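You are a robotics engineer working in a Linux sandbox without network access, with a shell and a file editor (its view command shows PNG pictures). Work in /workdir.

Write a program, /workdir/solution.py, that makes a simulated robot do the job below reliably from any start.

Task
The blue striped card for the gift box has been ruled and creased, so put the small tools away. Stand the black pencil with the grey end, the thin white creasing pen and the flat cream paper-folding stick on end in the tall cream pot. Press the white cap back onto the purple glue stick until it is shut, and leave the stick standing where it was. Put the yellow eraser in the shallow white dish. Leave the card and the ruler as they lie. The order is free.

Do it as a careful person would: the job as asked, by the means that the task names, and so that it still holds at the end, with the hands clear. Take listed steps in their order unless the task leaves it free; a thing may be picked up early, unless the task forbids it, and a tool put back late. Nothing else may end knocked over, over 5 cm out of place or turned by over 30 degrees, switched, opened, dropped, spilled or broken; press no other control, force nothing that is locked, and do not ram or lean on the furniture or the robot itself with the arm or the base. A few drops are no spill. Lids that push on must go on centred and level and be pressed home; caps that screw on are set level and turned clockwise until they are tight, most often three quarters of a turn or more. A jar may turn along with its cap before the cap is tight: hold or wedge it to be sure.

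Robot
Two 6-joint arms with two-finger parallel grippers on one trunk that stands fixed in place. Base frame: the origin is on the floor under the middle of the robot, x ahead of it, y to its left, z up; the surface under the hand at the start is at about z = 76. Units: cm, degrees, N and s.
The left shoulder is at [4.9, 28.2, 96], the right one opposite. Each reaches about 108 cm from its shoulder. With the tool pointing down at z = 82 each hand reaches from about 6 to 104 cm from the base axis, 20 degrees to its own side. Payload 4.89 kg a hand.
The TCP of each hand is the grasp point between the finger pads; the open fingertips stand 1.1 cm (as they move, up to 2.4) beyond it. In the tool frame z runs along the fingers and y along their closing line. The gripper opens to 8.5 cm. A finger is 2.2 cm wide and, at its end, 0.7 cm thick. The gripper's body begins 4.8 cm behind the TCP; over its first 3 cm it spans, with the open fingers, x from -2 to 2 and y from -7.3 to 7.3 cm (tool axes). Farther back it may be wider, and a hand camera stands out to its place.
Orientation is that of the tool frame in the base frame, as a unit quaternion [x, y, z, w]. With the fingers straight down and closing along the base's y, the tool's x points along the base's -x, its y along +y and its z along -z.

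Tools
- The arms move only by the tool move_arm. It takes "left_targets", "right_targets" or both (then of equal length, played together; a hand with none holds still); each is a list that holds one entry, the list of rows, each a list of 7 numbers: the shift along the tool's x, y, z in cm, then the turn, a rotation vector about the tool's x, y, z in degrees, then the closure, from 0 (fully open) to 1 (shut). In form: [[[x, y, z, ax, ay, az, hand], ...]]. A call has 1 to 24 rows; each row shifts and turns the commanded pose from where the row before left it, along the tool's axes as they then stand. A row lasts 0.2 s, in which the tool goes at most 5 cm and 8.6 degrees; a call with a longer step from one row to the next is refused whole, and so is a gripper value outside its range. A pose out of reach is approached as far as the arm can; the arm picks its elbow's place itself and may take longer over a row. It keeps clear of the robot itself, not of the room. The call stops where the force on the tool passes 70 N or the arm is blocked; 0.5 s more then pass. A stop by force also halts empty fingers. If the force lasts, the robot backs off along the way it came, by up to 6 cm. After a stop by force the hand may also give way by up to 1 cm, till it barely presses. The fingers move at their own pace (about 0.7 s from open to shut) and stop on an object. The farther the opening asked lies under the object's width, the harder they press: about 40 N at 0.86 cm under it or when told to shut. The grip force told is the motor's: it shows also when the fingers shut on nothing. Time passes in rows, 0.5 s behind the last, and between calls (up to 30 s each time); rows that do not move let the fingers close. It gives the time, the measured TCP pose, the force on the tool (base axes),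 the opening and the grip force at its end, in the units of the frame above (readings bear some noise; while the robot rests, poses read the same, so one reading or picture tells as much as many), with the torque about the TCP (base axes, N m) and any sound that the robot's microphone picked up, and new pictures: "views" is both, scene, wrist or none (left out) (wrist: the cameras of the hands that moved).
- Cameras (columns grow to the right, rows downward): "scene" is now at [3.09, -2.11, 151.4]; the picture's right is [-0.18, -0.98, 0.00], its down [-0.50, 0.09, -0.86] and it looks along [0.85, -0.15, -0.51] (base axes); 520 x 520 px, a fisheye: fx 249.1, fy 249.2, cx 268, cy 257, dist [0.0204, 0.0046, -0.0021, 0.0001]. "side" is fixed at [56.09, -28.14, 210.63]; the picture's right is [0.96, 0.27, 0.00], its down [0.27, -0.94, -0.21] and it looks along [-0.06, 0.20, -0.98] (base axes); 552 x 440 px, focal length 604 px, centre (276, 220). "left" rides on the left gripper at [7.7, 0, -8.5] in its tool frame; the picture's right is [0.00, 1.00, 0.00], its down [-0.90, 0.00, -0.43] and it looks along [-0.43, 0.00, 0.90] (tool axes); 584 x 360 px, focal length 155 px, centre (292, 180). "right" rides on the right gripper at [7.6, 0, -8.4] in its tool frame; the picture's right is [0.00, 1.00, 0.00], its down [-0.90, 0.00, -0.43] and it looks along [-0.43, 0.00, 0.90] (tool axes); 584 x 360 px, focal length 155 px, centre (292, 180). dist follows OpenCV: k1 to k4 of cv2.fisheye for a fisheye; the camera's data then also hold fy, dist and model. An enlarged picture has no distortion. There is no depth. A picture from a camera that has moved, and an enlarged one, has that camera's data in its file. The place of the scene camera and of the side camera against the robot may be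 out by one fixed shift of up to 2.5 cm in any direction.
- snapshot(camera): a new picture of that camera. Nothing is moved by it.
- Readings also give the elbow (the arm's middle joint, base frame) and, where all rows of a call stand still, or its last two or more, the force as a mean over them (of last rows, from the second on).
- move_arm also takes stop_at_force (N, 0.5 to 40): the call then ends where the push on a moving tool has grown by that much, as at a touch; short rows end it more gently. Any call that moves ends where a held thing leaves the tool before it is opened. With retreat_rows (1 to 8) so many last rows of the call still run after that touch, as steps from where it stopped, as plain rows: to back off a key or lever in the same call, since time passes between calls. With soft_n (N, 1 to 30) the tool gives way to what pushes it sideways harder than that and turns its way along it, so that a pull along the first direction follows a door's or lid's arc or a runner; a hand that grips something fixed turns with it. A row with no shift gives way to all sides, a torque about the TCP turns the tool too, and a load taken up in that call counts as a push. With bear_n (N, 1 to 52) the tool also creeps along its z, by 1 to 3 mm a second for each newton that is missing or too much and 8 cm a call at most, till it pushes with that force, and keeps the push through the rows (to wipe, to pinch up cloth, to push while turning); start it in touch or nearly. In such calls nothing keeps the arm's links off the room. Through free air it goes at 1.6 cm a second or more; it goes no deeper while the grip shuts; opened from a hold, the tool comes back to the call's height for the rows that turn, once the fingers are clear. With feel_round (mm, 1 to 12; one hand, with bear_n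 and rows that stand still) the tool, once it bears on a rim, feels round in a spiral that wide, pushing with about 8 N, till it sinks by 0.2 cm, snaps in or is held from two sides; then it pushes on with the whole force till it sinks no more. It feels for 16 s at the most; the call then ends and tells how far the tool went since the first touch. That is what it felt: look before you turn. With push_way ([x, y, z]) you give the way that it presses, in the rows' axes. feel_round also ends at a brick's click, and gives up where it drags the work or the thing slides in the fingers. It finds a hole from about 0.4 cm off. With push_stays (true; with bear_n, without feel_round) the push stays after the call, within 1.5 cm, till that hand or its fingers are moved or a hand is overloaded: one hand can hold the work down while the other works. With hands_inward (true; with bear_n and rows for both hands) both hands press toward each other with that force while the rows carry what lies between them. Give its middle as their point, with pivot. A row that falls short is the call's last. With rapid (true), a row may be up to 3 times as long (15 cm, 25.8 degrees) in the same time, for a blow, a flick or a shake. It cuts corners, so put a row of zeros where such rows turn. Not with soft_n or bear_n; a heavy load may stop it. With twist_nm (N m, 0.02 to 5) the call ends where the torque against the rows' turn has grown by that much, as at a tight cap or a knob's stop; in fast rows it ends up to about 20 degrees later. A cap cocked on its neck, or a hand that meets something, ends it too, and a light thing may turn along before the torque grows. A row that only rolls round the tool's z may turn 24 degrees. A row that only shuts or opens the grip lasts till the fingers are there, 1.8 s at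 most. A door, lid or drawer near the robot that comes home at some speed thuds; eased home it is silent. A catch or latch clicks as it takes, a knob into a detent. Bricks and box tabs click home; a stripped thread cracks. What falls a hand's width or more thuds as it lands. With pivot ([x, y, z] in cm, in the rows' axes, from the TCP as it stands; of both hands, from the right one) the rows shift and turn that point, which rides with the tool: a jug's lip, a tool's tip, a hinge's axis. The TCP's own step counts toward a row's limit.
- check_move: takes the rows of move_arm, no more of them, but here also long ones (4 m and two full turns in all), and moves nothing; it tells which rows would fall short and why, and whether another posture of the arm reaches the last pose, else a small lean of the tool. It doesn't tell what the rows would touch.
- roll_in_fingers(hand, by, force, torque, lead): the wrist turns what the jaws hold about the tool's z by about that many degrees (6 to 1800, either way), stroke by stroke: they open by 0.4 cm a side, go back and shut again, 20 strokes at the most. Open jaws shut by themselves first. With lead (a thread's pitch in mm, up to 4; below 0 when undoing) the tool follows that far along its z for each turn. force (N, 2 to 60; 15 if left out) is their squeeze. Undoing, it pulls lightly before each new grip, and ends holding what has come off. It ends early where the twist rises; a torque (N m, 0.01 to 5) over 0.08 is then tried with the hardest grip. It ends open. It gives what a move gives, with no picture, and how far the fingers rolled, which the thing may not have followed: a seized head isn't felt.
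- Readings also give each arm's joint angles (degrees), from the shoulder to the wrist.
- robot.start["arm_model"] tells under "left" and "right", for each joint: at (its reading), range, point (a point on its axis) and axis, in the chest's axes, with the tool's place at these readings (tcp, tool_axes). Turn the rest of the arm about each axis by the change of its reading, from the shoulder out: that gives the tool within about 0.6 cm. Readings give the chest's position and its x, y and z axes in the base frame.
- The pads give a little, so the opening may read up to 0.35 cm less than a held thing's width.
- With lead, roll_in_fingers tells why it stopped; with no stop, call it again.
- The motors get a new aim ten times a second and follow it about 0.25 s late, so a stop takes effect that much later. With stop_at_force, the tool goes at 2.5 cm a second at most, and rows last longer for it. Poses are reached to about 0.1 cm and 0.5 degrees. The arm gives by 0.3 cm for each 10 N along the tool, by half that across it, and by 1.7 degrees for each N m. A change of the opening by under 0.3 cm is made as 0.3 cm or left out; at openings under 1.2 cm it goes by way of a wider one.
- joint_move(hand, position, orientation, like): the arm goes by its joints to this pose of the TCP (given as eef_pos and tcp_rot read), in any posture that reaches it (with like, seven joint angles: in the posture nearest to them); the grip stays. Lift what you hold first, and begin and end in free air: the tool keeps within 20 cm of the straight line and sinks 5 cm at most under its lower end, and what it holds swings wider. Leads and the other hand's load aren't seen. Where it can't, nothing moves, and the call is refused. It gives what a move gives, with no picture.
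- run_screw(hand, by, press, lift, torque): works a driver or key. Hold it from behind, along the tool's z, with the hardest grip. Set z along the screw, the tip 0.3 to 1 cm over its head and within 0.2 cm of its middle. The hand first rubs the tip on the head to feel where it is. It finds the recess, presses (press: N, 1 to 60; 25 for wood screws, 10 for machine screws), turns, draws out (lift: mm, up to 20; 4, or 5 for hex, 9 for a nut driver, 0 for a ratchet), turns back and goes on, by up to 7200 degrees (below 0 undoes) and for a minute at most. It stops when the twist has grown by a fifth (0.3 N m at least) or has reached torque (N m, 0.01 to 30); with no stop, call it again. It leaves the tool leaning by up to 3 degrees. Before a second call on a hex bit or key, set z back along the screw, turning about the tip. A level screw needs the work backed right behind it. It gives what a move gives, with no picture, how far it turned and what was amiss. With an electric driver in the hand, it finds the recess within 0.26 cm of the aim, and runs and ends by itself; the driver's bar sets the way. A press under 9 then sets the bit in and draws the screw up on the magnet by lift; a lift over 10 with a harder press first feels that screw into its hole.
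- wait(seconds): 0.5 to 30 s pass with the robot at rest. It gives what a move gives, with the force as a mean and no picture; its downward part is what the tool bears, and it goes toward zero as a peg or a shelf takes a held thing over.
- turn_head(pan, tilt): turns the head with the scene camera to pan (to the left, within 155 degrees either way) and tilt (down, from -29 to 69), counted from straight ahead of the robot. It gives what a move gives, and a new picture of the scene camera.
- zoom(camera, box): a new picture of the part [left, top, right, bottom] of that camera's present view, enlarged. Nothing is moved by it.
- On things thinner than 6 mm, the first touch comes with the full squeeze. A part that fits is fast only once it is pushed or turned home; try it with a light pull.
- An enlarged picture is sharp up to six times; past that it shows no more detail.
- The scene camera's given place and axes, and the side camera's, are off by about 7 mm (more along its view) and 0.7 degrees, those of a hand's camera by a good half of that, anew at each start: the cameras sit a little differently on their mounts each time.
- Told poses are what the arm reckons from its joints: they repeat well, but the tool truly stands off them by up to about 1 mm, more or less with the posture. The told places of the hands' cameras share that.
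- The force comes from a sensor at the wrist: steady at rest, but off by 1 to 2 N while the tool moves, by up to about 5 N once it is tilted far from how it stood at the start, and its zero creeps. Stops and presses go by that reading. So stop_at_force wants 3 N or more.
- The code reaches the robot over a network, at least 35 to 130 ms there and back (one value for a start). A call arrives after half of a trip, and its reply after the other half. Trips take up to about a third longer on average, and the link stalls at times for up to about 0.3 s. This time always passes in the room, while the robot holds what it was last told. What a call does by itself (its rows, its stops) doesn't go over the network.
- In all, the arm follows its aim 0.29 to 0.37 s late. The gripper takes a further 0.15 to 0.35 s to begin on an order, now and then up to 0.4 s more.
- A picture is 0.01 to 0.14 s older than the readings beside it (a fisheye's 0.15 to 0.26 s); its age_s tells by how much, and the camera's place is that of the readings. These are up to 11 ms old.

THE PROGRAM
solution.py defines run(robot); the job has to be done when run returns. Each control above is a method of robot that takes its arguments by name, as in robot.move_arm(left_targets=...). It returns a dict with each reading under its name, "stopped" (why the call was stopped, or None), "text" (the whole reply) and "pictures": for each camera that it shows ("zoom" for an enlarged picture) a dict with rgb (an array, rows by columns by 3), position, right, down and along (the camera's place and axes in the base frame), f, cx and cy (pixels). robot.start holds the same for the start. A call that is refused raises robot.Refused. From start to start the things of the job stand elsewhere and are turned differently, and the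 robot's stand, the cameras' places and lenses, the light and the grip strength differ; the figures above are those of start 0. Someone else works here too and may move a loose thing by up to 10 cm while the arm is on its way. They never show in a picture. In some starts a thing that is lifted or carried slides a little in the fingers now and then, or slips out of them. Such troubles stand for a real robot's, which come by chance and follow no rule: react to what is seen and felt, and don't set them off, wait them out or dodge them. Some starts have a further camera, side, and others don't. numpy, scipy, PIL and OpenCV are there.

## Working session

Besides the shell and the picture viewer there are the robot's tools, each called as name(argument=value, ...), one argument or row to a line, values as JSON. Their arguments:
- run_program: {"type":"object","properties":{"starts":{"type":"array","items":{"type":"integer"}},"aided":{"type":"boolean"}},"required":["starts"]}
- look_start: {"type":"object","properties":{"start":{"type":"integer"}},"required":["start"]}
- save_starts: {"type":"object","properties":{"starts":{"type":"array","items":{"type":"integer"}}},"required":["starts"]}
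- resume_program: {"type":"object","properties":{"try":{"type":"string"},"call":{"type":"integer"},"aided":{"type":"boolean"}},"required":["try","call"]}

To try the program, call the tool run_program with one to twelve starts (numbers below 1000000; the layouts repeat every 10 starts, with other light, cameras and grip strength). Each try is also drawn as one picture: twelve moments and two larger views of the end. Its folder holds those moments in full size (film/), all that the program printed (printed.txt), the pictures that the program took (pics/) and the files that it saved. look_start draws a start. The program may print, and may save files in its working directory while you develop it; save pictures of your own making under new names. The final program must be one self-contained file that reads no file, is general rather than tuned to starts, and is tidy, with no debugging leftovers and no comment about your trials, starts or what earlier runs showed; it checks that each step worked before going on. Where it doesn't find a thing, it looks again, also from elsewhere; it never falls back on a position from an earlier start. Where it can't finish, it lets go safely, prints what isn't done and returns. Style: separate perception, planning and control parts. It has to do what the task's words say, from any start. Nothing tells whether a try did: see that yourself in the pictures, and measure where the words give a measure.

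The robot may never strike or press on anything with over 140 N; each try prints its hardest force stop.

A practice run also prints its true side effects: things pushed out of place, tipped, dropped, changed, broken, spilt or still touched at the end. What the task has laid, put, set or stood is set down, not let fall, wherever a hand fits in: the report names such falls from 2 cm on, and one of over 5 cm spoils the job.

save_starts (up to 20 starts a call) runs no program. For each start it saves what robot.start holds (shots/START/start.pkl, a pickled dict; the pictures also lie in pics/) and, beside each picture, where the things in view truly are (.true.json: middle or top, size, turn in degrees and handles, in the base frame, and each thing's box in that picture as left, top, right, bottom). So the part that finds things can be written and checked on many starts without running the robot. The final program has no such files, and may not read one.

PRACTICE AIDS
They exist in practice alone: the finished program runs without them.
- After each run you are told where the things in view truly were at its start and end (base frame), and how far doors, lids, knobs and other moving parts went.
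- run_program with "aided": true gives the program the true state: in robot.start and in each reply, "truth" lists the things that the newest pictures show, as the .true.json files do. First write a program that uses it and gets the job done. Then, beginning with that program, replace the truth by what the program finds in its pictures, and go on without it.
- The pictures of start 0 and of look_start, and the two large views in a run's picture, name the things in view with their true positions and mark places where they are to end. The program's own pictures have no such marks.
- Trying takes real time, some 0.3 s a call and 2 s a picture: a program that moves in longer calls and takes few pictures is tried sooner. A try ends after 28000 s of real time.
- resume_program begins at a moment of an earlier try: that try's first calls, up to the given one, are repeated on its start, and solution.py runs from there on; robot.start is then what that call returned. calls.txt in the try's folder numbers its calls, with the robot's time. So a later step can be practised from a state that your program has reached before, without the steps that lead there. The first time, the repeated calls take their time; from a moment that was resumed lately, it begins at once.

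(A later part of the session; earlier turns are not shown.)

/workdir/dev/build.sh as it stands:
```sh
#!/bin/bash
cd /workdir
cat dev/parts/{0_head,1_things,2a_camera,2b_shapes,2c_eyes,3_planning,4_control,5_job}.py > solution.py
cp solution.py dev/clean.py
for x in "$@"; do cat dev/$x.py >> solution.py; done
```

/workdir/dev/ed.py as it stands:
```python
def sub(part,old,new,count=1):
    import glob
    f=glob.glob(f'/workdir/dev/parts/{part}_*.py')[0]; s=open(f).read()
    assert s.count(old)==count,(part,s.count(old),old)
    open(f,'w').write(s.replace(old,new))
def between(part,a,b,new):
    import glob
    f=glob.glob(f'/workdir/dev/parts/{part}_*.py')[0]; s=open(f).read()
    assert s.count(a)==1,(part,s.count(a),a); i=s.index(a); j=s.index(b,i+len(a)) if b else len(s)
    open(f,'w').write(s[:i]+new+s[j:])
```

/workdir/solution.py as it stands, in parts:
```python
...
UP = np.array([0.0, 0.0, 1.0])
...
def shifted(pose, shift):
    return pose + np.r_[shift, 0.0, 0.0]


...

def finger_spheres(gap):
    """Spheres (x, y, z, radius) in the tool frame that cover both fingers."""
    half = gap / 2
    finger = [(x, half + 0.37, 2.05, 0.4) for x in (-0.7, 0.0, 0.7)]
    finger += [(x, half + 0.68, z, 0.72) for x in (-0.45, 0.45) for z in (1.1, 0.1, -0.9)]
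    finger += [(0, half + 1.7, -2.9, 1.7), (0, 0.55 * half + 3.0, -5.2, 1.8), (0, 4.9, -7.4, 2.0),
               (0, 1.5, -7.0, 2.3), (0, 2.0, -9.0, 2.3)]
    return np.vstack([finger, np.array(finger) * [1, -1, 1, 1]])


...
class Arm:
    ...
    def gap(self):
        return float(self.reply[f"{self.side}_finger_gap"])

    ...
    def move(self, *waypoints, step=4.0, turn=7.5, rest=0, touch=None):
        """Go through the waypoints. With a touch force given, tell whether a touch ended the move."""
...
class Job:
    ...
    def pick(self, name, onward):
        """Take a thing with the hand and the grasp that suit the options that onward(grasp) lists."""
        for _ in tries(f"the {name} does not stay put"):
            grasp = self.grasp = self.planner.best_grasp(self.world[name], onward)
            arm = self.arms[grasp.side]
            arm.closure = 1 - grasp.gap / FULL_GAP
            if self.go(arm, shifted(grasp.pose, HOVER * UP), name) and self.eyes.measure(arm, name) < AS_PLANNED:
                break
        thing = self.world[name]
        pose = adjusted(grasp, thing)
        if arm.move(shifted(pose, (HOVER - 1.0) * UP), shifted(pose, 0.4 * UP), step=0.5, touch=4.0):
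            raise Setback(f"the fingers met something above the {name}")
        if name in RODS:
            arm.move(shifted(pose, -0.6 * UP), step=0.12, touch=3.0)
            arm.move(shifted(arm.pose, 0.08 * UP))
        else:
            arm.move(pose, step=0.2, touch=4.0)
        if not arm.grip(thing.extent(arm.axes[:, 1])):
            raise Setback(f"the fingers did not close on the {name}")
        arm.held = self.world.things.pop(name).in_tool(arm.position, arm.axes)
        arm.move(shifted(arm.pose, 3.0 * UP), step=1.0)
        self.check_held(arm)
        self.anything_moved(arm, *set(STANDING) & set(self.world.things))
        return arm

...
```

resume_program(
  try="024_start1088",
  call=160,
)

```text
start 1088: the program ran to its end; ended at 384 s after 60 calls; force stops 0; side effects: graphite pencil is still touched; picture: runs/026_start1088/film.png
truly, at the start (base frame, cm): graphite pencil middle [66.0, 22.8, 76.4], turned 170.0 degrees; brush pot middle [47.9, -6.8, 80.5], turned 55.0 degrees; creasing pen middle [64.3, -5.4, 76.5], turned -101.0 degrees; paper burnisher middle [74.2, -17.6, 76.3], turned 85.0 degrees; glue stick middle [42.7, 29.3, 79.7], turned 169.0 degrees; eraser middle [71.0, 6.3, 76.5], turned -15.0 degrees; bead dish middle [42.0, -32.8, 77.9], turned 151.0 degrees; glue stick cap middle [48.0, 10.0, 77.2], turned -90.0 degrees; gift tag middle [67.0, -26.0, 76.0], its own corners [[62.3, -23.4, 76.0], [62.8, -29.4, 76.0], [71.7, -28.6, 76.0], [71.2, -22.6, 76.0]], 100% lying open; gift tag middle [66.5, -35.5, 76.0], its own corners [[62.4, -32.0, 76.0], [61.7, -37.9, 76.0], [70.6, -39.0, 76.0], [71.3, -33.1, 76.0]], 100% lying open; bonbon charm middle [70.4, 39.0, 76.3], turned -117.0 degrees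; striped card middle [77.5, 20.5, 76.0], its own corners [[62.5, 31.4, 76.0], [62.3, 10.0, 76.0], [92.0, 9.6, 76.0], [92.2, 31.1, 76.0]], 100% lying open; star stamp middle [79.0, -38.0, 79.0], turned -98.0 degrees; ink pad lid middle [67.4, -48.0, 77.7], turned to -0.0 degrees (shut 0.0, open 150.0); wooden star middle [82.4, -28.0, 76.2], turned -90.0 degrees; ink pad middle [67.5, -48.0, 76.7], turned -90.0 degrees
truly, at the end (base frame, cm): graphite pencil middle [65.9, 22.7, 76.3], turned 169.0 degrees; brush pot middle [47.9, -6.8, 80.5], turned 55.0 degrees; creasing pen middle [48.0, -8.9, 83.0], turned 157.0 degrees; paper burnisher middle [48.8, -7.4, 82.9], turned -32.0 degrees; glue stick middle [42.6, 29.3, 79.7], turned 168.0 degrees; eraser middle [42.0, -32.8, 77.2], turned -15.0 degrees; bead dish middle [42.0, -32.8, 77.9], turned 151.0 degrees; striped card middle [77.9, 22.3, 76.0], its own corners [[62.5, 32.8, 76.0], [63.0, 11.3, 76.0], [92.7, 11.9, 76.0], [92.2, 33.4, 76.0]], 100% lying open; bonbon charm middle [70.4, 39.0, 76.3], turned -117.0 degrees; starfish charm middle [89.0, 3.6, 76.4], turned -90.0 degrees; ribbon middle [97.6, 19.5, 76.1], its own corners [[95.5, 35.8, 76.4], [96.6, 3.3, 76.2], [98.4, 3.2, 76.2], [97.2, 35.7, 76.1]], 100% lying open; bonbon charm middle [89.3, -1.0, 76.3], turned -144.0 degrees; glue stick cap middle [42.6, 29.3, 83.1], turned -136.0 degrees; navy pencil middle [92.8, 45.6, 76.3], turned -151.0 degrees; coloured pencil middle [93.9, 45.3, 76.3], turned -151.0 degrees; coloured pencil middle [94.6, 44.8, 76.3], turned -150.0 degrees
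truly, parts that move: ink pad lid turns from 0 (shut) to 150 (open) degrees: -0 at the start, -0 to -0 on the way, -0 at the end
20 -0.08 touch -0.07 F0.3 | -0.04 F2.0 | -0.04 F2.0 gap 0.8
20 0.0 touch -0.07 F-0.6 | -0.03 F-0.1 | -0.04 F1.7 gap 0.8
20 0.08 touch -0.05 F-0.6 | +0.05 F-1.1 | +0.05 F-1.3 gap 0.8
20 0.16 touch -0.08 F0.2 | +0.08 F-0.4 | +0.47 F8.2 gap 0.0
20 0.24 touch -0.06 F0.0 | +0.14 F-1.3 | +0.47 F6.5 gap 0.0
12 -0.08 touch -0.08 F0.1 | -0.04 F2.6 | -0.06 F2.3 gap 0.69
12 0.0 touch -0.06 F-0.4 | -0.01 F-0.4 | -0.03 F1.8 gap 0.71
12 0.08 touch -0.09 F-0.1 | +0.02 F-0.9 | +0.04 F-0.5 gap 0.71
12 0.16 touch -0.11 F0.2 | +0.07 F-0.2 | +0.11 F0.8 gap 0.71
12 0.24 touch -0.09 F-0.5 | +0.14 F-1.1 | +0.49 F6.3 gap 0.0
```

resume_program(
  try="019_start206",
  call=194,
)

```text
start 206: the program ran to its end; ended at 416 s after 60 calls; force stops 0; side effects: graphite pencil is still touched; picture: runs/027_start206/film.png
truly, at the start (base frame, cm): graphite pencil middle [69.9, 15.9, 76.4], turned 106.0 degrees; brush pot middle [53.9, 12.3, 80.5], turned 102.0 degrees; creasing pen middle [69.6, -15.8, 76.5], turned 40.0 degrees; paper burnisher middle [73.7, -2.6, 76.3], turned -36.0 degrees; glue stick middle [37.2, 14.9, 79.7], turned 36.0 degrees; eraser middle [84.1, -32.0, 76.5], turned -101.0 degrees; bead dish middle [56.0, -8.4, 77.9], turned 3.0 degrees; glue stick cap middle [43.0, 5.0, 77.2], turned -90.0 degrees; bonbon charm middle [65.4, 34.0, 76.3], turned -117.0 degrees; striped card middle [72.5, 15.4, 76.0], its own corners [[57.5, 26.4, 76.0], [57.3, 5.0, 76.0], [87.0, 4.6, 76.0], [87.2, 26.1, 76.0]], 100% lying open; gift tag middle [62.0, -31.0, 76.0], its own corners [[57.2, -28.4, 76.0], [57.8, -34.4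, 76.0], [66.7, -33.6, 76.0], [66.2, -27.6, 76.0]], 100% lying open
truly, at the end (base frame, cm): graphite pencil middle [70.0, 15.5, 76.5], turned 105.0 degrees; brush pot middle [53.9, 12.3, 80.5], turned 102.0 degrees; creasing pen middle [55.3, 11.4, 82.6], turned -148.0 degrees; paper burnisher middle [54.7, 13.0, 82.9], turned -148.0 degrees; glue stick middle [36.8, 14.8, 79.7], turned 40.0 degrees; eraser middle [55.7, -8.3, 77.2], turned -105.0 degrees; bead dish middle [56.0, -8.4, 77.9], turned 3.0 degrees; striped card middle [72.4, 15.2, 76.0], its own corners [[58.1, 27.1, 76.0], [56.5, 5.7, 76.0], [86.1, 3.4, 76.0], [87.7, 24.8, 76.0]], 100% lying open; starfish charm middle [84.0, -1.4, 76.4], turned -90.0 degrees; bonbon charm middle [84.3, -6.0, 76.3], turned -144.0 degrees; ribbon middle [92.6, 14.5, 76.1], its own corners [[90.5, 30.8, 76.4], [91.6, -1.7, 76.2], [93.4, -1.8, 76.2], [92.2, 30.7, 76.1]], 100% lying open; navy pencil middle [87.8, 40.6, 76.3], turned -151.0 degrees; coloured pencil middle [89.6, 39.8, 76.3], turned -151.0 degrees; glue stick cap middle [36.8, 14.8, 83.1], turned -95.0 degrees; magenta pencil middle [91.0, 38.9, 76.3], turned -151.0 degrees; coloured pencil middle [90.4, 39.4, 76.3], turned -151.0 degrees
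20 -0.08 touch +0.04 F0.6 | +0.06 F4.5 | +0.03 F3.4 gap 0.8
20 0.0 touch +0.00 F1.1 | +0.08 F1.5 | +0.07 F3.4 gap 0.8
20 0.08 touch +0.02 F1.6 | +0.12 F0.8 | +0.12 F0.5 gap 0.8
20 0.16 touch +0.01 F1.3 | +0.14 F0.4 | +0.14 F0.2 gap 0.8
20 0.24 touch +0.03 F1.5 | +0.22 F0.4 | +0.22 F0.4 gap 0.8
12 -0.08 touch +0.03 F1.0 | +0.08 F3.2 | +0.08 F3.3 gap 0.71
12 0.0 touch +0.04 F1.0 | +0.08 F0.8 | +0.12 F2.1 gap 0.71
12 0.08 touch +0.01 F0.6 | +0.12 F0.2 | +0.16 F3.3 gap 0.71
12 0.16 touch +0.01 F1.0 | +0.21 F0.5 | +0.20 F0.2 gap 0.67
12 0.24 touch +0.02 F1.3 | +0.23 F0.9 | +0.23 F0.9 gap 0.71
```

```bash
cd /workdir/dev && ./build.sh && md5sum ../solution.py
```

```text
e5ebe31f5a2e1c18cc384549a85ece72  ../solution.py
```

```bash
cd /workdir/dev && python - <<'EOF'
from ed import *
sub('5','arm.move(shifted(arm.pose, 0.08 * UP))','arm.move(shifted(arm.pose, closing_allowance(arm.gap) * UP))')
sub('1','''def finger_spheres(gap):''','''def closing_allowance(gap):
    """The room that the fingertips need ahead of them to shut from this gap."""
    return 0.06 * max(gap - 2.6, 0.0)


def finger_spheres(gap):''')
EOF
./build.sh; python -c "import clean"; md5sum ../solution.py
```

```text
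8704cbfe7cab6b80e1922501a88eeaaa  ../solution.py
```

run_program(
  starts=[2000,2101,2202,2303,2404,2505,2606,2707,2808,2909],
)

```text
start 2000: the program ran to its end; ended at 498 s after 280 calls; force stops 0; side effects: none; picture: runs/028_start2000/film.png
truly, at the start (base frame, cm): graphite pencil middle [72.1, 27.5, 76.4], turned -134.0 degrees; brush pot middle [47.7, 2.2, 80.5], turned -115.0 degrees; creasing pen middle [81.0, -9.4, 76.5], turned -104.0 degrees; paper burnisher middle [70.7, -11.5, 76.3], turned 72.0 degrees; glue stick middle [40.9, -3.5, 79.7], turned 127.0 degrees; eraser middle [66.6, 2.6, 76.5], turned -148.0 degrees; bead dish middle [51.9, -30.7, 77.9], turned 5.0 degrees; gift tag middle [66.5, -35.5, 76.0], its own corners [[62.4, -32.0, 76.0], [61.7, -37.9, 76.0], [70.6, -39.0, 76.0], [71.3, -33.1, 76.0]], 100% lying open; gift tag middle [67.0, -26.0, 76.0], its own corners [[62.3, -23.4, 76.0], [62.8, -29.4, 76.0], [71.7, -28.6, 76.0], [71.2, -22.6, 76.0]], 100% lying open; ink pad lid middle [67.4, -48.0, 77.7], turned to -0.0 degrees (shut 0.0, open 150.0); ink pad middle [67.5, -48.0, 76.7], turned -90.0 degrees; star stamp middle [79.0, -38.0, 79.0], turned -98.0 degrees; glue stick cap middle [48.0, 10.0, 77.2], turned -90.0 degrees; wooden star middle [82.4, -28.0, 76.2], turned -90.0 degrees; bonbon charm middle [70.4, 39.0, 76.3], turned -117.0 degrees; striped card middle [77.5, 20.4, 76.0], its own corners [[62.5, 31.4, 76.0], [62.3, 10.0, 76.0], [92.0, 9.6, 76.0], [92.2, 31.1, 76.0]], 100% lying open
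truly, at the end (base frame, cm): graphite pencil middle [48.4, 0.4, 83.5], turned 171.0 degrees; brush pot middle [47.7, 2.2, 80.5], turned -115.0 degrees; creasing pen middle [48.8, 3.3, 82.7], turned 160.0 degrees; paper burnisher middle [48.7, 1.8, 82.8], turned 165.0 degrees; glue stick middle [40.9, -3.6, 79.7], turned 128.0 degrees; eraser middle [51.7, -30.5, 77.2], turned -150.0 degrees; bead dish middle [51.9, -30.7, 77.9], turned 5.0 degrees
truly, parts that move: ink pad lid turns from 0 (shut) to 150 (open) degrees: -0 at the start, -0 to -0 on the way, -0 at the end
Setback with the folding stick: the right arm stopped: stopped in row 4 (right hand): the held thing left the tool; the commanded pose is now the measured one.
Setback with the folding stick: the fingers did not close on the folding stick.

start 2101: the program ran to its end; ended at 472 s after 270 calls; force stops 0; side effects: none; picture: runs/028_start2101/film.png
truly, at the start (base frame, cm): graphite pencil middle [89.7, 9.3, 76.4], turned -60.0 degrees; brush pot middle [50.3, -13.2, 80.5], turned -79.0 degrees; creasing pen middle [75.2, -10.0, 76.5], turned 127.0 degrees; paper burnisher middle [77.6, -24.3, 76.3], turned 95.0 degrees; glue stick middle [43.4, -2.5, 79.7], turned -59.0 degrees; eraser middle [71.6, -28.5, 76.5], turned -144.0 degrees; bead dish middle [55.9, -41.8, 77.9], turned -54.0 degrees; glue stick cap middle [48.0, 0.0, 77.2], turned -90.0 degrees; gift tag middle [66.5, -45.5, 76.0], its own corners [[62.4, -42.0, 76.0], [61.7, -47.9, 76.0], [70.6, -49.0, 76.0], [71.3, -43.1, 76.0]], 100% lying open; gift tag middle [67.0, -36.0, 76.0], its own corners [[62.3, -33.4, 76.0], [62.8, -39.4, 76.0], [71.7, -38.6, 76.0], [71.2, -32.6, 76.0]],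 100% lying open; ink pad lid middle [67.4, -58.0, 77.7], turned to -0.0 degrees (shut 0.0, open 150.0); ink pad middle [67.5, -58.0, 76.7], turned -90.0 degrees; bonbon charm middle [70.4, 29.0, 76.3], turned -117.0 degrees; striped card middle [77.5, 10.5, 76.0], its own corners [[62.5, 21.4, 76.0], [62.3, 0.0, 76.0], [92.0, -0.4, 76.0], [92.2, 21.1, 76.0]], 100% lying open; star stamp middle [79.0, -48.0, 79.0], turned -98.0 degrees
truly, at the end (base frame, cm): graphite pencil middle [50.9, -15.3, 83.8], turned 154.0 degrees; brush pot middle [50.3, -13.2, 80.5], turned -79.0 degrees; creasing pen middle [52.1, -12.7, 83.0], turned 148.0 degrees; paper burnisher middle [51.2, -13.8, 82.9], turned -30.0 degrees; glue stick middle [43.4, -2.5, 79.7], turned -61.0 degrees; eraser middle [55.6, -42.1, 77.2], turned -150.0 degrees; bead dish middle [55.9, -41.8, 77.9], turned -54.0 degrees
truly, parts that move: ink pad lid turns from 0 (shut) to 150 (open) degrees: -0 at the start, -0 to -0 on the way, -0 at the end
Setback with the eraser: the fingers did not close on the eraser.
Setback with the folding stick: the right arm stopped: stopped in row 1 (right hand): the held thing left the tool; the commanded pose is now the measured one.

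start 2202: the program ran to its end; ended at 375 s after 206 calls; force stops 0; side effects: none; picture: runs/028_start2202/film.png
truly, at the start (base frame, cm): graphite pencil middle [69.1, 11.5, 76.4], turned -179.0 degrees; brush pot middle [44.4, 3.3, 80.5], turned 15.0 degrees; creasing pen middle [66.5, -18.2, 76.5], turned 0.0 degrees; paper burnisher middle [75.0, -25.8, 76.3], turned -153.0 degrees; glue stick middle [66.1, 16.1, 79.7], turned -162.0 degrees; eraser middle [78.3, -5.8, 76.5], turned -88.0 degrees; bead dish middle [62.3, -38.1, 77.9], turned 15.0 degrees; glue stick cap middle [53.0, 0.0, 77.2], turned -90.0 degrees; gift tag middle [72.0, -36.0, 76.0], its own corners [[67.2, -33.4, 76.0], [67.8, -39.4, 76.0], [76.7, -38.6, 76.0], [76.2, -32.6, 76.0]], 100% lying open; gift tag middle [71.5, -45.5, 76.0], its own corners [[67.4, -42.0, 76.0], [66.7, -47.9, 76.0], [75.6, -49.0, 76.0], [76.3, -43.1, 76.0]], 100% lying open; bonbon charm middle [75.4, 29.0, 76.3], turned -117.0 degrees
truly, at the end (base frame, cm): graphite pencil middle [44.7, 1.5, 83.4], turned 149.0 degrees; brush pot middle [44.4, 3.3, 80.5], turned 15.0 degrees; creasing pen middle [45.4, 1.7, 82.9], turned 179.0 degrees; paper burnisher middle [45.6, 3.5, 82.9], turned 168.0 degrees; glue stick middle [66.1, 16.1, 79.7], turned -162.0 degrees; eraser middle [61.9, -38.3, 77.2], turned -90.0 degrees; bead dish middle [62.3, -38.1, 77.9], turned 15.0 degrees
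truly, parts that move: ink pad lid turns from 0 (shut) to 150 (open) degrees: -0 at the start, -0 to -0 on the way, -0 at the end

start 2303: the program ran to its end; ended at 374 s after 203 calls; force stops 0; side effects: none; picture: runs/028_start2303/film.png
truly, at the start (base frame, cm): graphite pencil middle [76.5, 29.2, 76.4], turned 158.0 degrees; brush pot middle [50.1, -4.9, 80.5], turned -156.0 degrees; creasing pen middle [64.8, -13.9, 76.5], turned -45.0 degrees; paper burnisher middle [70.3, 6.3, 76.3], turned 11.0 degrees; glue stick middle [55.5, 21.1, 79.7], turned -47.0 degrees; eraser middle [88.9, -8.7, 76.5], turned 43.0 degrees; bead dish middle [53.1, -36.3, 77.9], turned 126.0 degrees; glue stick cap middle [48.0, 10.0, 77.2], turned -90.0 degrees; bonbon charm middle [70.4, 39.0, 76.3], turned -117.0 degrees; striped card middle [77.5, 20.5, 76.0], its own corners [[62.5, 31.4, 76.0], [62.3, 10.0, 76.0], [92.0, 9.6, 76.0], [92.2, 31.1, 76.0]], 100% lying open; gift tag middle [67.0, -26.0, 76.0], its own corners [[62.3, -23.4, 76.0], [62.8, -29.4, 76.0], [71.7, -28.6, 76.0], [71.2, -22.6, 76.0]], 100% lying open; gift tag middle [66.5, -35.5, 76.0], its own corners [[62.4, -32.0, 76.0], [61.7, -37.9, 76.0], [70.6, -39.0, 76.0], [71.3, -33.1, 76.0]], 100% lying open
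truly, at the end (base frame, cm): graphite pencil middle [48.3, -4.1, 83.9], turned 37.0 degrees; brush pot middle [50.1, -4.9, 80.5], turned -156.0 degrees; creasing pen middle [48.6, -6.1, 83.0], turned 156.0 degrees; paper burnisher middle [51.1, -4.4, 82.9], turned 17.0 degrees; glue stick middle [55.5, 21.2, 79.7], turned -44.0 degrees; eraser middle [53.2, -36.3, 77.2], turned 45.0 degrees; bead dish middle [53.1, -36.3, 77.9], turned 126.0 degrees
truly, parts that move: ink pad lid turns from 0 (shut) to 150 (open) degrees: -0 at the start, -0 to -0 on the way, -0 at the end

start 2404: the program ran to its end; ended at 361 s after 209 calls; force stops 0; side effects: none; picture: runs/028_start2404/film.png
truly, at the start (base frame, cm): graphite pencil middle [79.6, 11.2, 76.4], turned 148.0 degrees; brush pot middle [54.9, 9.3, 80.5], turned 45.0 degrees; creasing pen middle [72.7, -13.8, 76.5], turned 173.0 degrees; paper burnisher middle [73.0, -20.9, 76.3], turned 25.0 degrees; glue stick middle [65.9, 1.1, 79.7], turned 112.0 degrees; eraser middle [86.0, -16.3, 76.5], turned -42.0 degrees; bead dish middle [42.6, -26.5, 77.9], turned 47.0 degrees; bonbon charm middle [70.4, 34.0, 76.3], turned -117.0 degrees; striped card middle [77.5, 15.5, 76.0], its own corners [[62.5, 26.4, 76.0], [62.3, 5.0, 76.0], [92.0, 4.6, 76.0], [92.2, 26.1, 76.0]], 100% lying open; gift tag middle [66.5, -40.5, 76.0], its own corners [[62.4, -37.0, 76.0], [61.7, -42.9, 76.0], [70.6, -44.0, 76.0], [71.3, -38.1, 76.0]], 100% lying open; gift tag middle [67.0, -31.0, 76.0], its own corners [[62.3, -28.4, 76.0], [62.8, -34.4, 76.0], [71.7, -33.6, 76.0], [71.2, -27.6, 76.0]], 100% lying open; red paper middle [71.0, 55.0, 76.0], its own corners [[63.0, 62.0, 76.0],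 [64.0, 47.0, 76.0], [79.0, 48.0, 76.0], [78.0, 63.0, 76.0]], 100% lying open; glue stick cap middle [48.0, 5.0, 77.2], turned -90.0 degrees; ink pad lid middle [67.4, -53.0, 77.7], turned to -0.0 degrees (shut 0.0, open 150.0)
truly, at the end (base frame, cm): graphite pencil middle [55.2, 11.5, 83.9], turned 29.0 degrees; brush pot middle [54.9, 9.3, 80.5], turned 45.0 degrees; creasing pen middle [55.8, 11.0, 83.1], turned -162.0 degrees; paper burnisher middle [56.0, 9.5, 82.9], turned 23.0 degrees; glue stick middle [66.0, 1.2, 79.7], turned 114.0 degrees; eraser middle [43.0, -26.4, 77.2], turned -30.0 degrees; bead dish middle [42.6, -26.5, 77.9], turned 47.0 degrees
truly, parts that move: ink pad lid turns from 0 (shut) to 150 (open) degrees: -0 at the start, -0 to -0 on the way, -0 at the end

start 2505: the program ran to its end; ended at 657 s after 383 calls; force stops 0; side effects: none; picture: runs/028_start2505/film.png
truly, at the start (base frame, cm): graphite pencil middle [74.1, 15.9, 76.4], turned 157.0 degrees; brush pot middle [66.2, -24.9, 80.5], turned 78.0 degrees; creasing pen middle [75.2, -36.2, 76.5], turned -80.0 degrees; paper burnisher middle [75.7, -11.2, 76.3], turned -159.0 degrees; glue stick middle [61.1, -2.5, 79.7], turned -138.0 degrees; eraser middle [65.9, -9.5, 76.5], turned 75.0 degrees; bead dish middle [41.7, -13.1, 77.9], turned -38.0 degrees; gift tag middle [66.5, -45.5, 76.0], its own corners [[62.4, -42.0, 76.0], [61.7, -47.9, 76.0], [70.6, -49.0, 76.0], [71.3, -43.1, 76.0]], 100% lying open; gift tag middle [67.0, -36.0, 76.0], its own corners [[62.3, -33.4, 76.0], [62.8, -39.4, 76.0], [71.7, -38.6, 76.0], [71.2, -32.6, 76.0]], 100% lying open; ink pad lid middle [67.4, -58.0, 77.7], turned to -0.0 degrees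 (shut 0.0, open 150.0); ink pad middle [67.5, -58.0, 76.7], turned -90.0 degrees; star stamp middle [79.0, -48.0, 79.0], turned -98.0 degrees; striped card middle [77.5, 10.5, 76.0], its own corners [[62.5, 21.4, 76.0], [62.3, 0.0, 76.0], [92.0, -0.4, 76.0], [92.2, 21.1, 76.0]], 100% lying open; glue stick cap middle [48.0, 0.0, 77.2], turned -90.0 degrees; bonbon charm middle [70.4, 29.0, 76.3], turned -117.0 degrees; wooden star middle [82.4, -38.0, 76.2], turned -90.0 degrees
truly, at the end (base frame, cm): graphite pencil middle [66.7, -23.4, 83.4], turned 139.0 degrees; brush pot middle [64.9, -23.8, 80.5], turned 70.0 degrees; creasing pen middle [65.5, -24.4, 82.4], turned 153.0 degrees; paper burnisher middle [64.2, -24.3, 83.5], turned 59.0 degrees; glue stick middle [61.1, -2.5, 79.7], turned -135.0 degrees; eraser middle [41.6, -13.1, 77.2], turned 90.0 degrees; bead dish middle [41.7, -13.1, 77.9], turned -37.0 degrees
truly, parts that move: ink pad lid turns from 0 (shut) to 150 (open) degrees: -0 at the start, -0 to -0 on the way, -0 at the end
Setback with the eraser: the right arm stopped: stopped in row 3 (right hand): the held thing left the tool; the commanded pose is now the measured one.
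Setback with the eraser: the left arm stopped: stopped in row 5 (left hand): the held thing left the tool; the commanded pose is now the measured one.

start 2606: the program ran to its end; ended at 372 s after 221 calls; force stops 0; side effects: none; picture: runs/028_start2606/film.png
truly, at the start (base frame, cm): graphite pencil middle [69.9, 15.9, 76.4], turned 106.0 degrees; brush pot middle [53.9, 12.3, 80.5], turned 102.0 degrees; creasing pen middle [69.6, -15.8, 76.5], turned 40.0 degrees; paper burnisher middle [73.7, -2.6, 76.3], turned -36.0 degrees; glue stick middle [37.2, 14.9, 79.7], turned 36.0 degrees; eraser middle [84.1, -32.0, 76.5], turned -101.0 degrees; bead dish middle [56.0, -8.4, 77.9], turned 3.0 degrees; gift tag middle [62.0, -31.0, 76.0], its own corners [[57.2, -28.4, 76.0], [57.8, -34.4, 76.0], [66.7, -33.6, 76.0], [66.2, -27.6, 76.0]], 100% lying open; gift tag middle [61.5, -40.5, 76.0], its own corners [[57.4, -37.0, 76.0], [56.7, -42.9, 76.0], [65.6, -44.0, 76.0], [66.3, -38.1, 76.0]], 100% lying open; striped card middle [72.5, 15.4, 76.0], its own corners [[57.5, 26.4, 76.0], [57.3, 5.0, 76.0], [87.0, 4.6, 76.0], [87.2, 26.1, 76.0]], 100% lying open; bonbon charm middle [65.4, 34.0, 76.3], turned -117.0 degrees; wooden star middle [77.4, -33.0, 76.2], turned -90.0 degrees; star stamp middle [74.0, -43.0, 79.0], turned -98.0 degrees; glue stick cap middle [43.0, 5.0, 77.2], turned -90.0 degrees; wrapped sweet middle [88.5, -24.5, 76.6], turned -105.0 degrees; ink pad lid middle [62.4, -53.0, 77.7], turned to -0.0 degrees (shut 0.0, open 150.0)
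truly, at the end (base frame, cm): graphite pencil middle [55.2, 12.8, 83.1], turned 176.0 degrees; brush pot middle [54.0, 12.1, 80.5], turned 105.0 degrees; creasing pen middle [53.2, 11.0, 82.6], turned -7.0 degrees; paper burnisher middle [54.6, 11.6, 83.0], turned 164.0 degrees; glue stick middle [37.2, 15.0, 79.7], turned 37.0 degrees; eraser middle [55.7, -8.3, 77.2], turned -105.0 degrees; bead dish middle [56.0, -8.4, 77.9], turned 3.0 degrees
truly, parts that move: ink pad lid turns from 0 (shut) to 150 (open) degrees: -0 at the start, -0 to -0 on the way, -0 at the end

start 2707: the program ran to its end; ended at 776 s after 444 calls; force stops 0; side effects: none; picture: runs/028_start2707/film.png
truly, at the start (base frame, cm): graphite pencil middle [81.7, 7.0, 76.4], turned -158.0 degrees; brush pot middle [40.9, -2.7, 80.5], turned -136.0 degrees; creasing pen middle [54.9, -6.6, 76.5], turned -69.0 degrees; paper burnisher middle [57.1, -22.7, 76.3], turned -160.0 degrees; glue stick middle [41.2, 34.7, 79.7], turned 105.0 degrees; eraser middle [77.1, -21.3, 76.5], turned 97.0 degrees; bead dish middle [42.4, -26.1, 77.9], turned 172.0 degrees; gift tag middle [62.0, -31.0, 76.0], its own corners [[57.2, -28.4, 76.0], [57.8, -34.4, 76.0], [66.7, -33.6, 76.0], [66.2, -27.6, 76.0]], 100% lying open; gift tag middle [61.5, -40.5, 76.0], its own corners [[57.4, -37.0, 76.0], [56.7, -42.9, 76.0], [65.6, -44.0, 76.0], [66.3, -38.1, 76.0]], 100% lying open; wooden star middle [77.4, -33.0, 76.2], turned -90.0 degrees; star stamp middle [74.0, -43.0, 79.0], turned -98.0 degrees; bonbon charm middle [65.4, 34.0, 76.3], turned -117.0 degrees; glue stick cap middle [43.0, 5.0, 77.2], turned -90.0 degrees; ink pad lid middle [62.4, -53.0, 77.7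], turned to -0.0 degrees (shut 0.0, open 150.0); ink pad middle [62.5, -53.0, 76.7], turned -90.0 degrees
truly, at the end (base frame, cm): graphite pencil middle [44.9, -9.6, 83.9], turned -31.0 degrees; brush pot middle [45.3, -8.0, 80.5], turned -139.0 degrees; creasing pen middle [45.4, -9.9, 83.0], turned 150.0 degrees; paper burnisher middle [46.2, -8.6, 82.8], turned 147.0 degrees; glue stick middle [41.2, 34.7, 79.7], turned 107.0 degrees; eraser middle [42.4, -25.8, 77.2], turned 90.0 degrees; bead dish middle [42.4, -26.1, 77.9], turned 172.0 degrees
truly, parts that move: ink pad lid turns from 0 (shut) to 150 (open) degrees: -0 at the start, -0 to -0 on the way, -0 at the end; spare drawer slides from 0 (shut) to 90 (open) mm: 0 at the start, 0 to 0 on the way, 0 at the end
Setback with the cap: the right arm stopped: stopped in row 17 (right hand): the held thing left the tool; the commanded pose is now the measured one.
Setback with the eraser: the right arm stopped: stopped in row 4 (right hand): the held thing left the tool; the commanded pose is now the measured one.
Setback with the pen: the pen does not show at the pot.
Not done: the pen is not in the pot.

start 2808: the program ran to its end; ended at 409 s after 228 calls; force stops 0; side effects: none; picture: runs/028_start2808/film.png
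truly, at the start (base frame, cm): graphite pencil middle [66.0, 22.8, 76.4], turned 170.0 degrees; brush pot middle [47.9, -6.8, 80.5], turned 55.0 degrees; creasing pen middle [64.3, -5.4, 76.5], turned -101.0 degrees; paper burnisher middle [74.2, -17.6, 76.3], turned 85.0 degrees; glue stick middle [42.7, 29.3, 79.7], turned 169.0 degrees; eraser middle [71.0, 6.3, 76.5], turned -15.0 degrees; bead dish middle [42.0, -32.8, 77.9], turned 151.0 degrees; gift tag middle [67.0, -26.0, 76.0], its own corners [[62.3, -23.4, 76.0], [62.8, -29.4, 76.0], [71.7, -28.6, 76.0], [71.2, -22.6, 76.0]], 100% lying open; gift tag middle [66.5, -35.5, 76.0], its own corners [[62.4, -32.0, 76.0], [61.7, -37.9, 76.0], [70.6, -39.0, 76.0], [71.3, -33.1, 76.0]], 100% lying open; glue stick cap middle [48.0, 10.0, 77.2], turned -90.0 degrees; wooden star middle [82.4, -28.0, 76.2], turned -90.0 degrees
truly, at the end (base frame, cm): graphite pencil middle [49.1, -8.2, 83.4], turned -178.0 degrees; brush pot middle [47.9, -6.8, 80.5], turned 55.0 degrees; creasing pen middle [49.0, -5.4, 82.9], turned 174.0 degrees; paper burnisher middle [49.0, -6.9, 82.9], turned 1.0 degrees; glue stick middle [42.6, 29.3, 79.7], turned 168.0 degrees; eraser middle [42.0, -32.8, 77.2], turned -30.0 degrees; bead dish middle [42.0, -32.8, 77.9], turned 151.0 degrees; glue stick cap middle [42.6, 29.3, 83.1], turned -135.0 degrees
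truly, parts that move: ink pad lid turns from 0 (shut) to 150 (open) degrees: -0 at the start, -0 to -0 on the way, -0 at the end
Setback with the eraser: the eraser has gone from its place.

start 2909: the program ran to its end; ended at 363 s after 203 calls; force stops 0; side effects: none; picture: runs/028_start2909/film.png
truly, at the start (base frame, cm): graphite pencil middle [64.8, 0.5, 76.4], turned 4.0 degrees; brush pot middle [43.3, -33.4, 80.5], turned -141.0 degrees; creasing pen middle [64.7, -11.6, 76.5], turned -63.0 degrees; paper burnisher middle [71.9, -23.0, 76.3], turned -82.0 degrees; glue stick middle [56.0, 6.9, 79.7], turned 167.0 degrees; eraser middle [69.5, -34.0, 76.5], turned -112.0 degrees; bead dish middle [38.0, -16.2, 77.9], turned -98.0 degrees; gift tag middle [62.0, -36.0, 76.0], its own corners [[57.2, -33.4, 76.0], [57.8, -39.4, 76.0], [66.7, -38.6, 76.0], [66.2, -32.6, 76.0]], 100% lying open; gift tag middle [61.5, -45.5, 76.0], its own corners [[57.4, -42.0, 76.0], [56.7, -47.9, 76.0], [65.6, -49.0, 76.0], [66.3, -43.1, 76.0]], 100% lying open; star stamp middle [74.0, -48.0, 79.0], turned -98.0 degrees; wooden star middle [77.4, -38.0, 76.2], turned -90.0 degrees; ink pad lid middle [62.4, -58.0, 77.7], turned to -0.0 degrees (shut 0.0, open 150.0); ink pad middle [62.5, -58.0, 76.7], turned -90.0 degrees; gold paint pan middle [77.0, -58.0, 76.5], turned -90.0 degrees; glue stick cap middle [43.0, 0.0, 77.2], turned -90.0 degrees; wrapped sweet middle [89.5, -35.5, 76.6], turned -15.0 degrees
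truly, at the end (base frame, cm): graphite pencil middle [42.1, -33.6, 83.9], turned -90.0 degrees; brush pot middle [43.3, -33.4, 80.5], turned -141.0 degrees; creasing pen middle [41.4, -34.0, 83.1], turned 69.0 degrees; paper burnisher middle [43.0, -34.5, 82.9], turned -116.0 degrees; glue stick middle [56.1, 6.9, 79.7], turned 169.0 degrees; eraser middle [38.2, -16.1, 77.2], turned -120.0 degrees; bead dish middle [38.0, -16.2, 77.9], turned -98.0 degrees
truly, parts that move: ink pad lid turns from 0 (shut) to 150 (open) degrees: -0 at the start, -0 to -0 on the way, -0 at the end
```

```bash
cd /workdir/dev; export OMP_NUM_THREADS=1 OPENBLAS_NUM_THREADS=1; md5sum ../solution.py; cat capcheck.py; python capcheck.py 028; ls ..
```

```text
8704cbfe7cab6b80e1922501a88eeaaa  ../solution.py
# capcheck.py RUN : last close-up and final survey crop of the glue stick, with the cap's fitted height
from core import *
ST=[(40.9,-3.5),(43.4,-2.5),(66.1,16.1),(55.5,21.1),(65.9,1.1),(61.1,-2.5),(37.2,14.9),(41.2,34.7),(42.7,29.3),(56,6.9)]
OV={int(a.split('=')[0]):eval(a.split('=')[1]) for a in sys.argv[2:]}
A=[];B=[];la=[];lb=[]
for d in sorted(glob.glob(f'/workdir/runs/{sys.argv[1]}*')):
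    n=int(d.split('start')[-1]); st=Thing.along('glue stick',[*OV.get(n,ST[n%10]),79.7],UP); P=[]
    F=sorted(glob.glob(d+'/pics/*zoom.json'))
    for k,f in enumerate(F):
        L=Pinhole.of(json.load(open(f))); px=L.project(np.array([st.top+1.2*UP,st.top-4*UP]))
        if (px>8).all() and (px<[576,352]).all(): P.append((f,L,L.pixels_per_cm(st.top),k>=len(F)-12,np.linalg.norm(px[0]-px[1]),np.linalg.norm(L.position-st.top)))
    near=[p for p in P if p[2]>25 and p[5]<22][-1:]; far=sorted([p for p in P if p[3]],key=lambda p:p[4])[-1:]
    for sel,ims,lab in((near,A,la),(far,B,lb)):
        if not sel: ims.append(np.zeros((20,13,3),np.uint8)); lab.append(str(n)); continue
        f,L,s=sel[0][:3]; im=cv2.imread(f[:-4]+'png')[...,::-1].copy(); v=View(im,L,0,())
        t=fit_on_desk(v,st,0.6).thing; m=fit_on_stick(v,t); c=L.project(t.top-1.2*UP); u=L.project(t.top)-c
        M=cv2.getRotationMatrix2D(tuple(c),heading(u)+90,30/s); M[:,2]+=np.array([65,100])-c
        ims.append(cv2.warpAffine(im,M,(130,200),flags=cv2.INTER_CUBIC)); lab.append(f"{n} z{m.thing.centre[2]:.2f} {m.score:.1f}")
montage(A+B,len(A),130,labels=la+lb); print(la); print(lb)
['2000 z82.84 0.8', '2101 z83.46 0.7', '2202 z83.21 0.7', '2303 z83.13 0.8', '2404 z83.16 0.8', '2505 z82.48 0.7', '2606 z82.65 0.8', '2707 z83.11 0.8', '2808 z83.20 0.8', '2909 z83.32 0.7']
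['2000 z83.01 0.7', '2101 z82.99 0.7', '2202 z83.03 0.7', '2303 z83.01 0.7', '2404 z82.93 0.7', '2505 z82.88 0.7', '2606 z82.96 0.7', '2707 z83.08 0.6', '2808 z83.04 0.6', '2909 z83.05 0.6']
dev
pics
runs
shots
solution.py
start0
```

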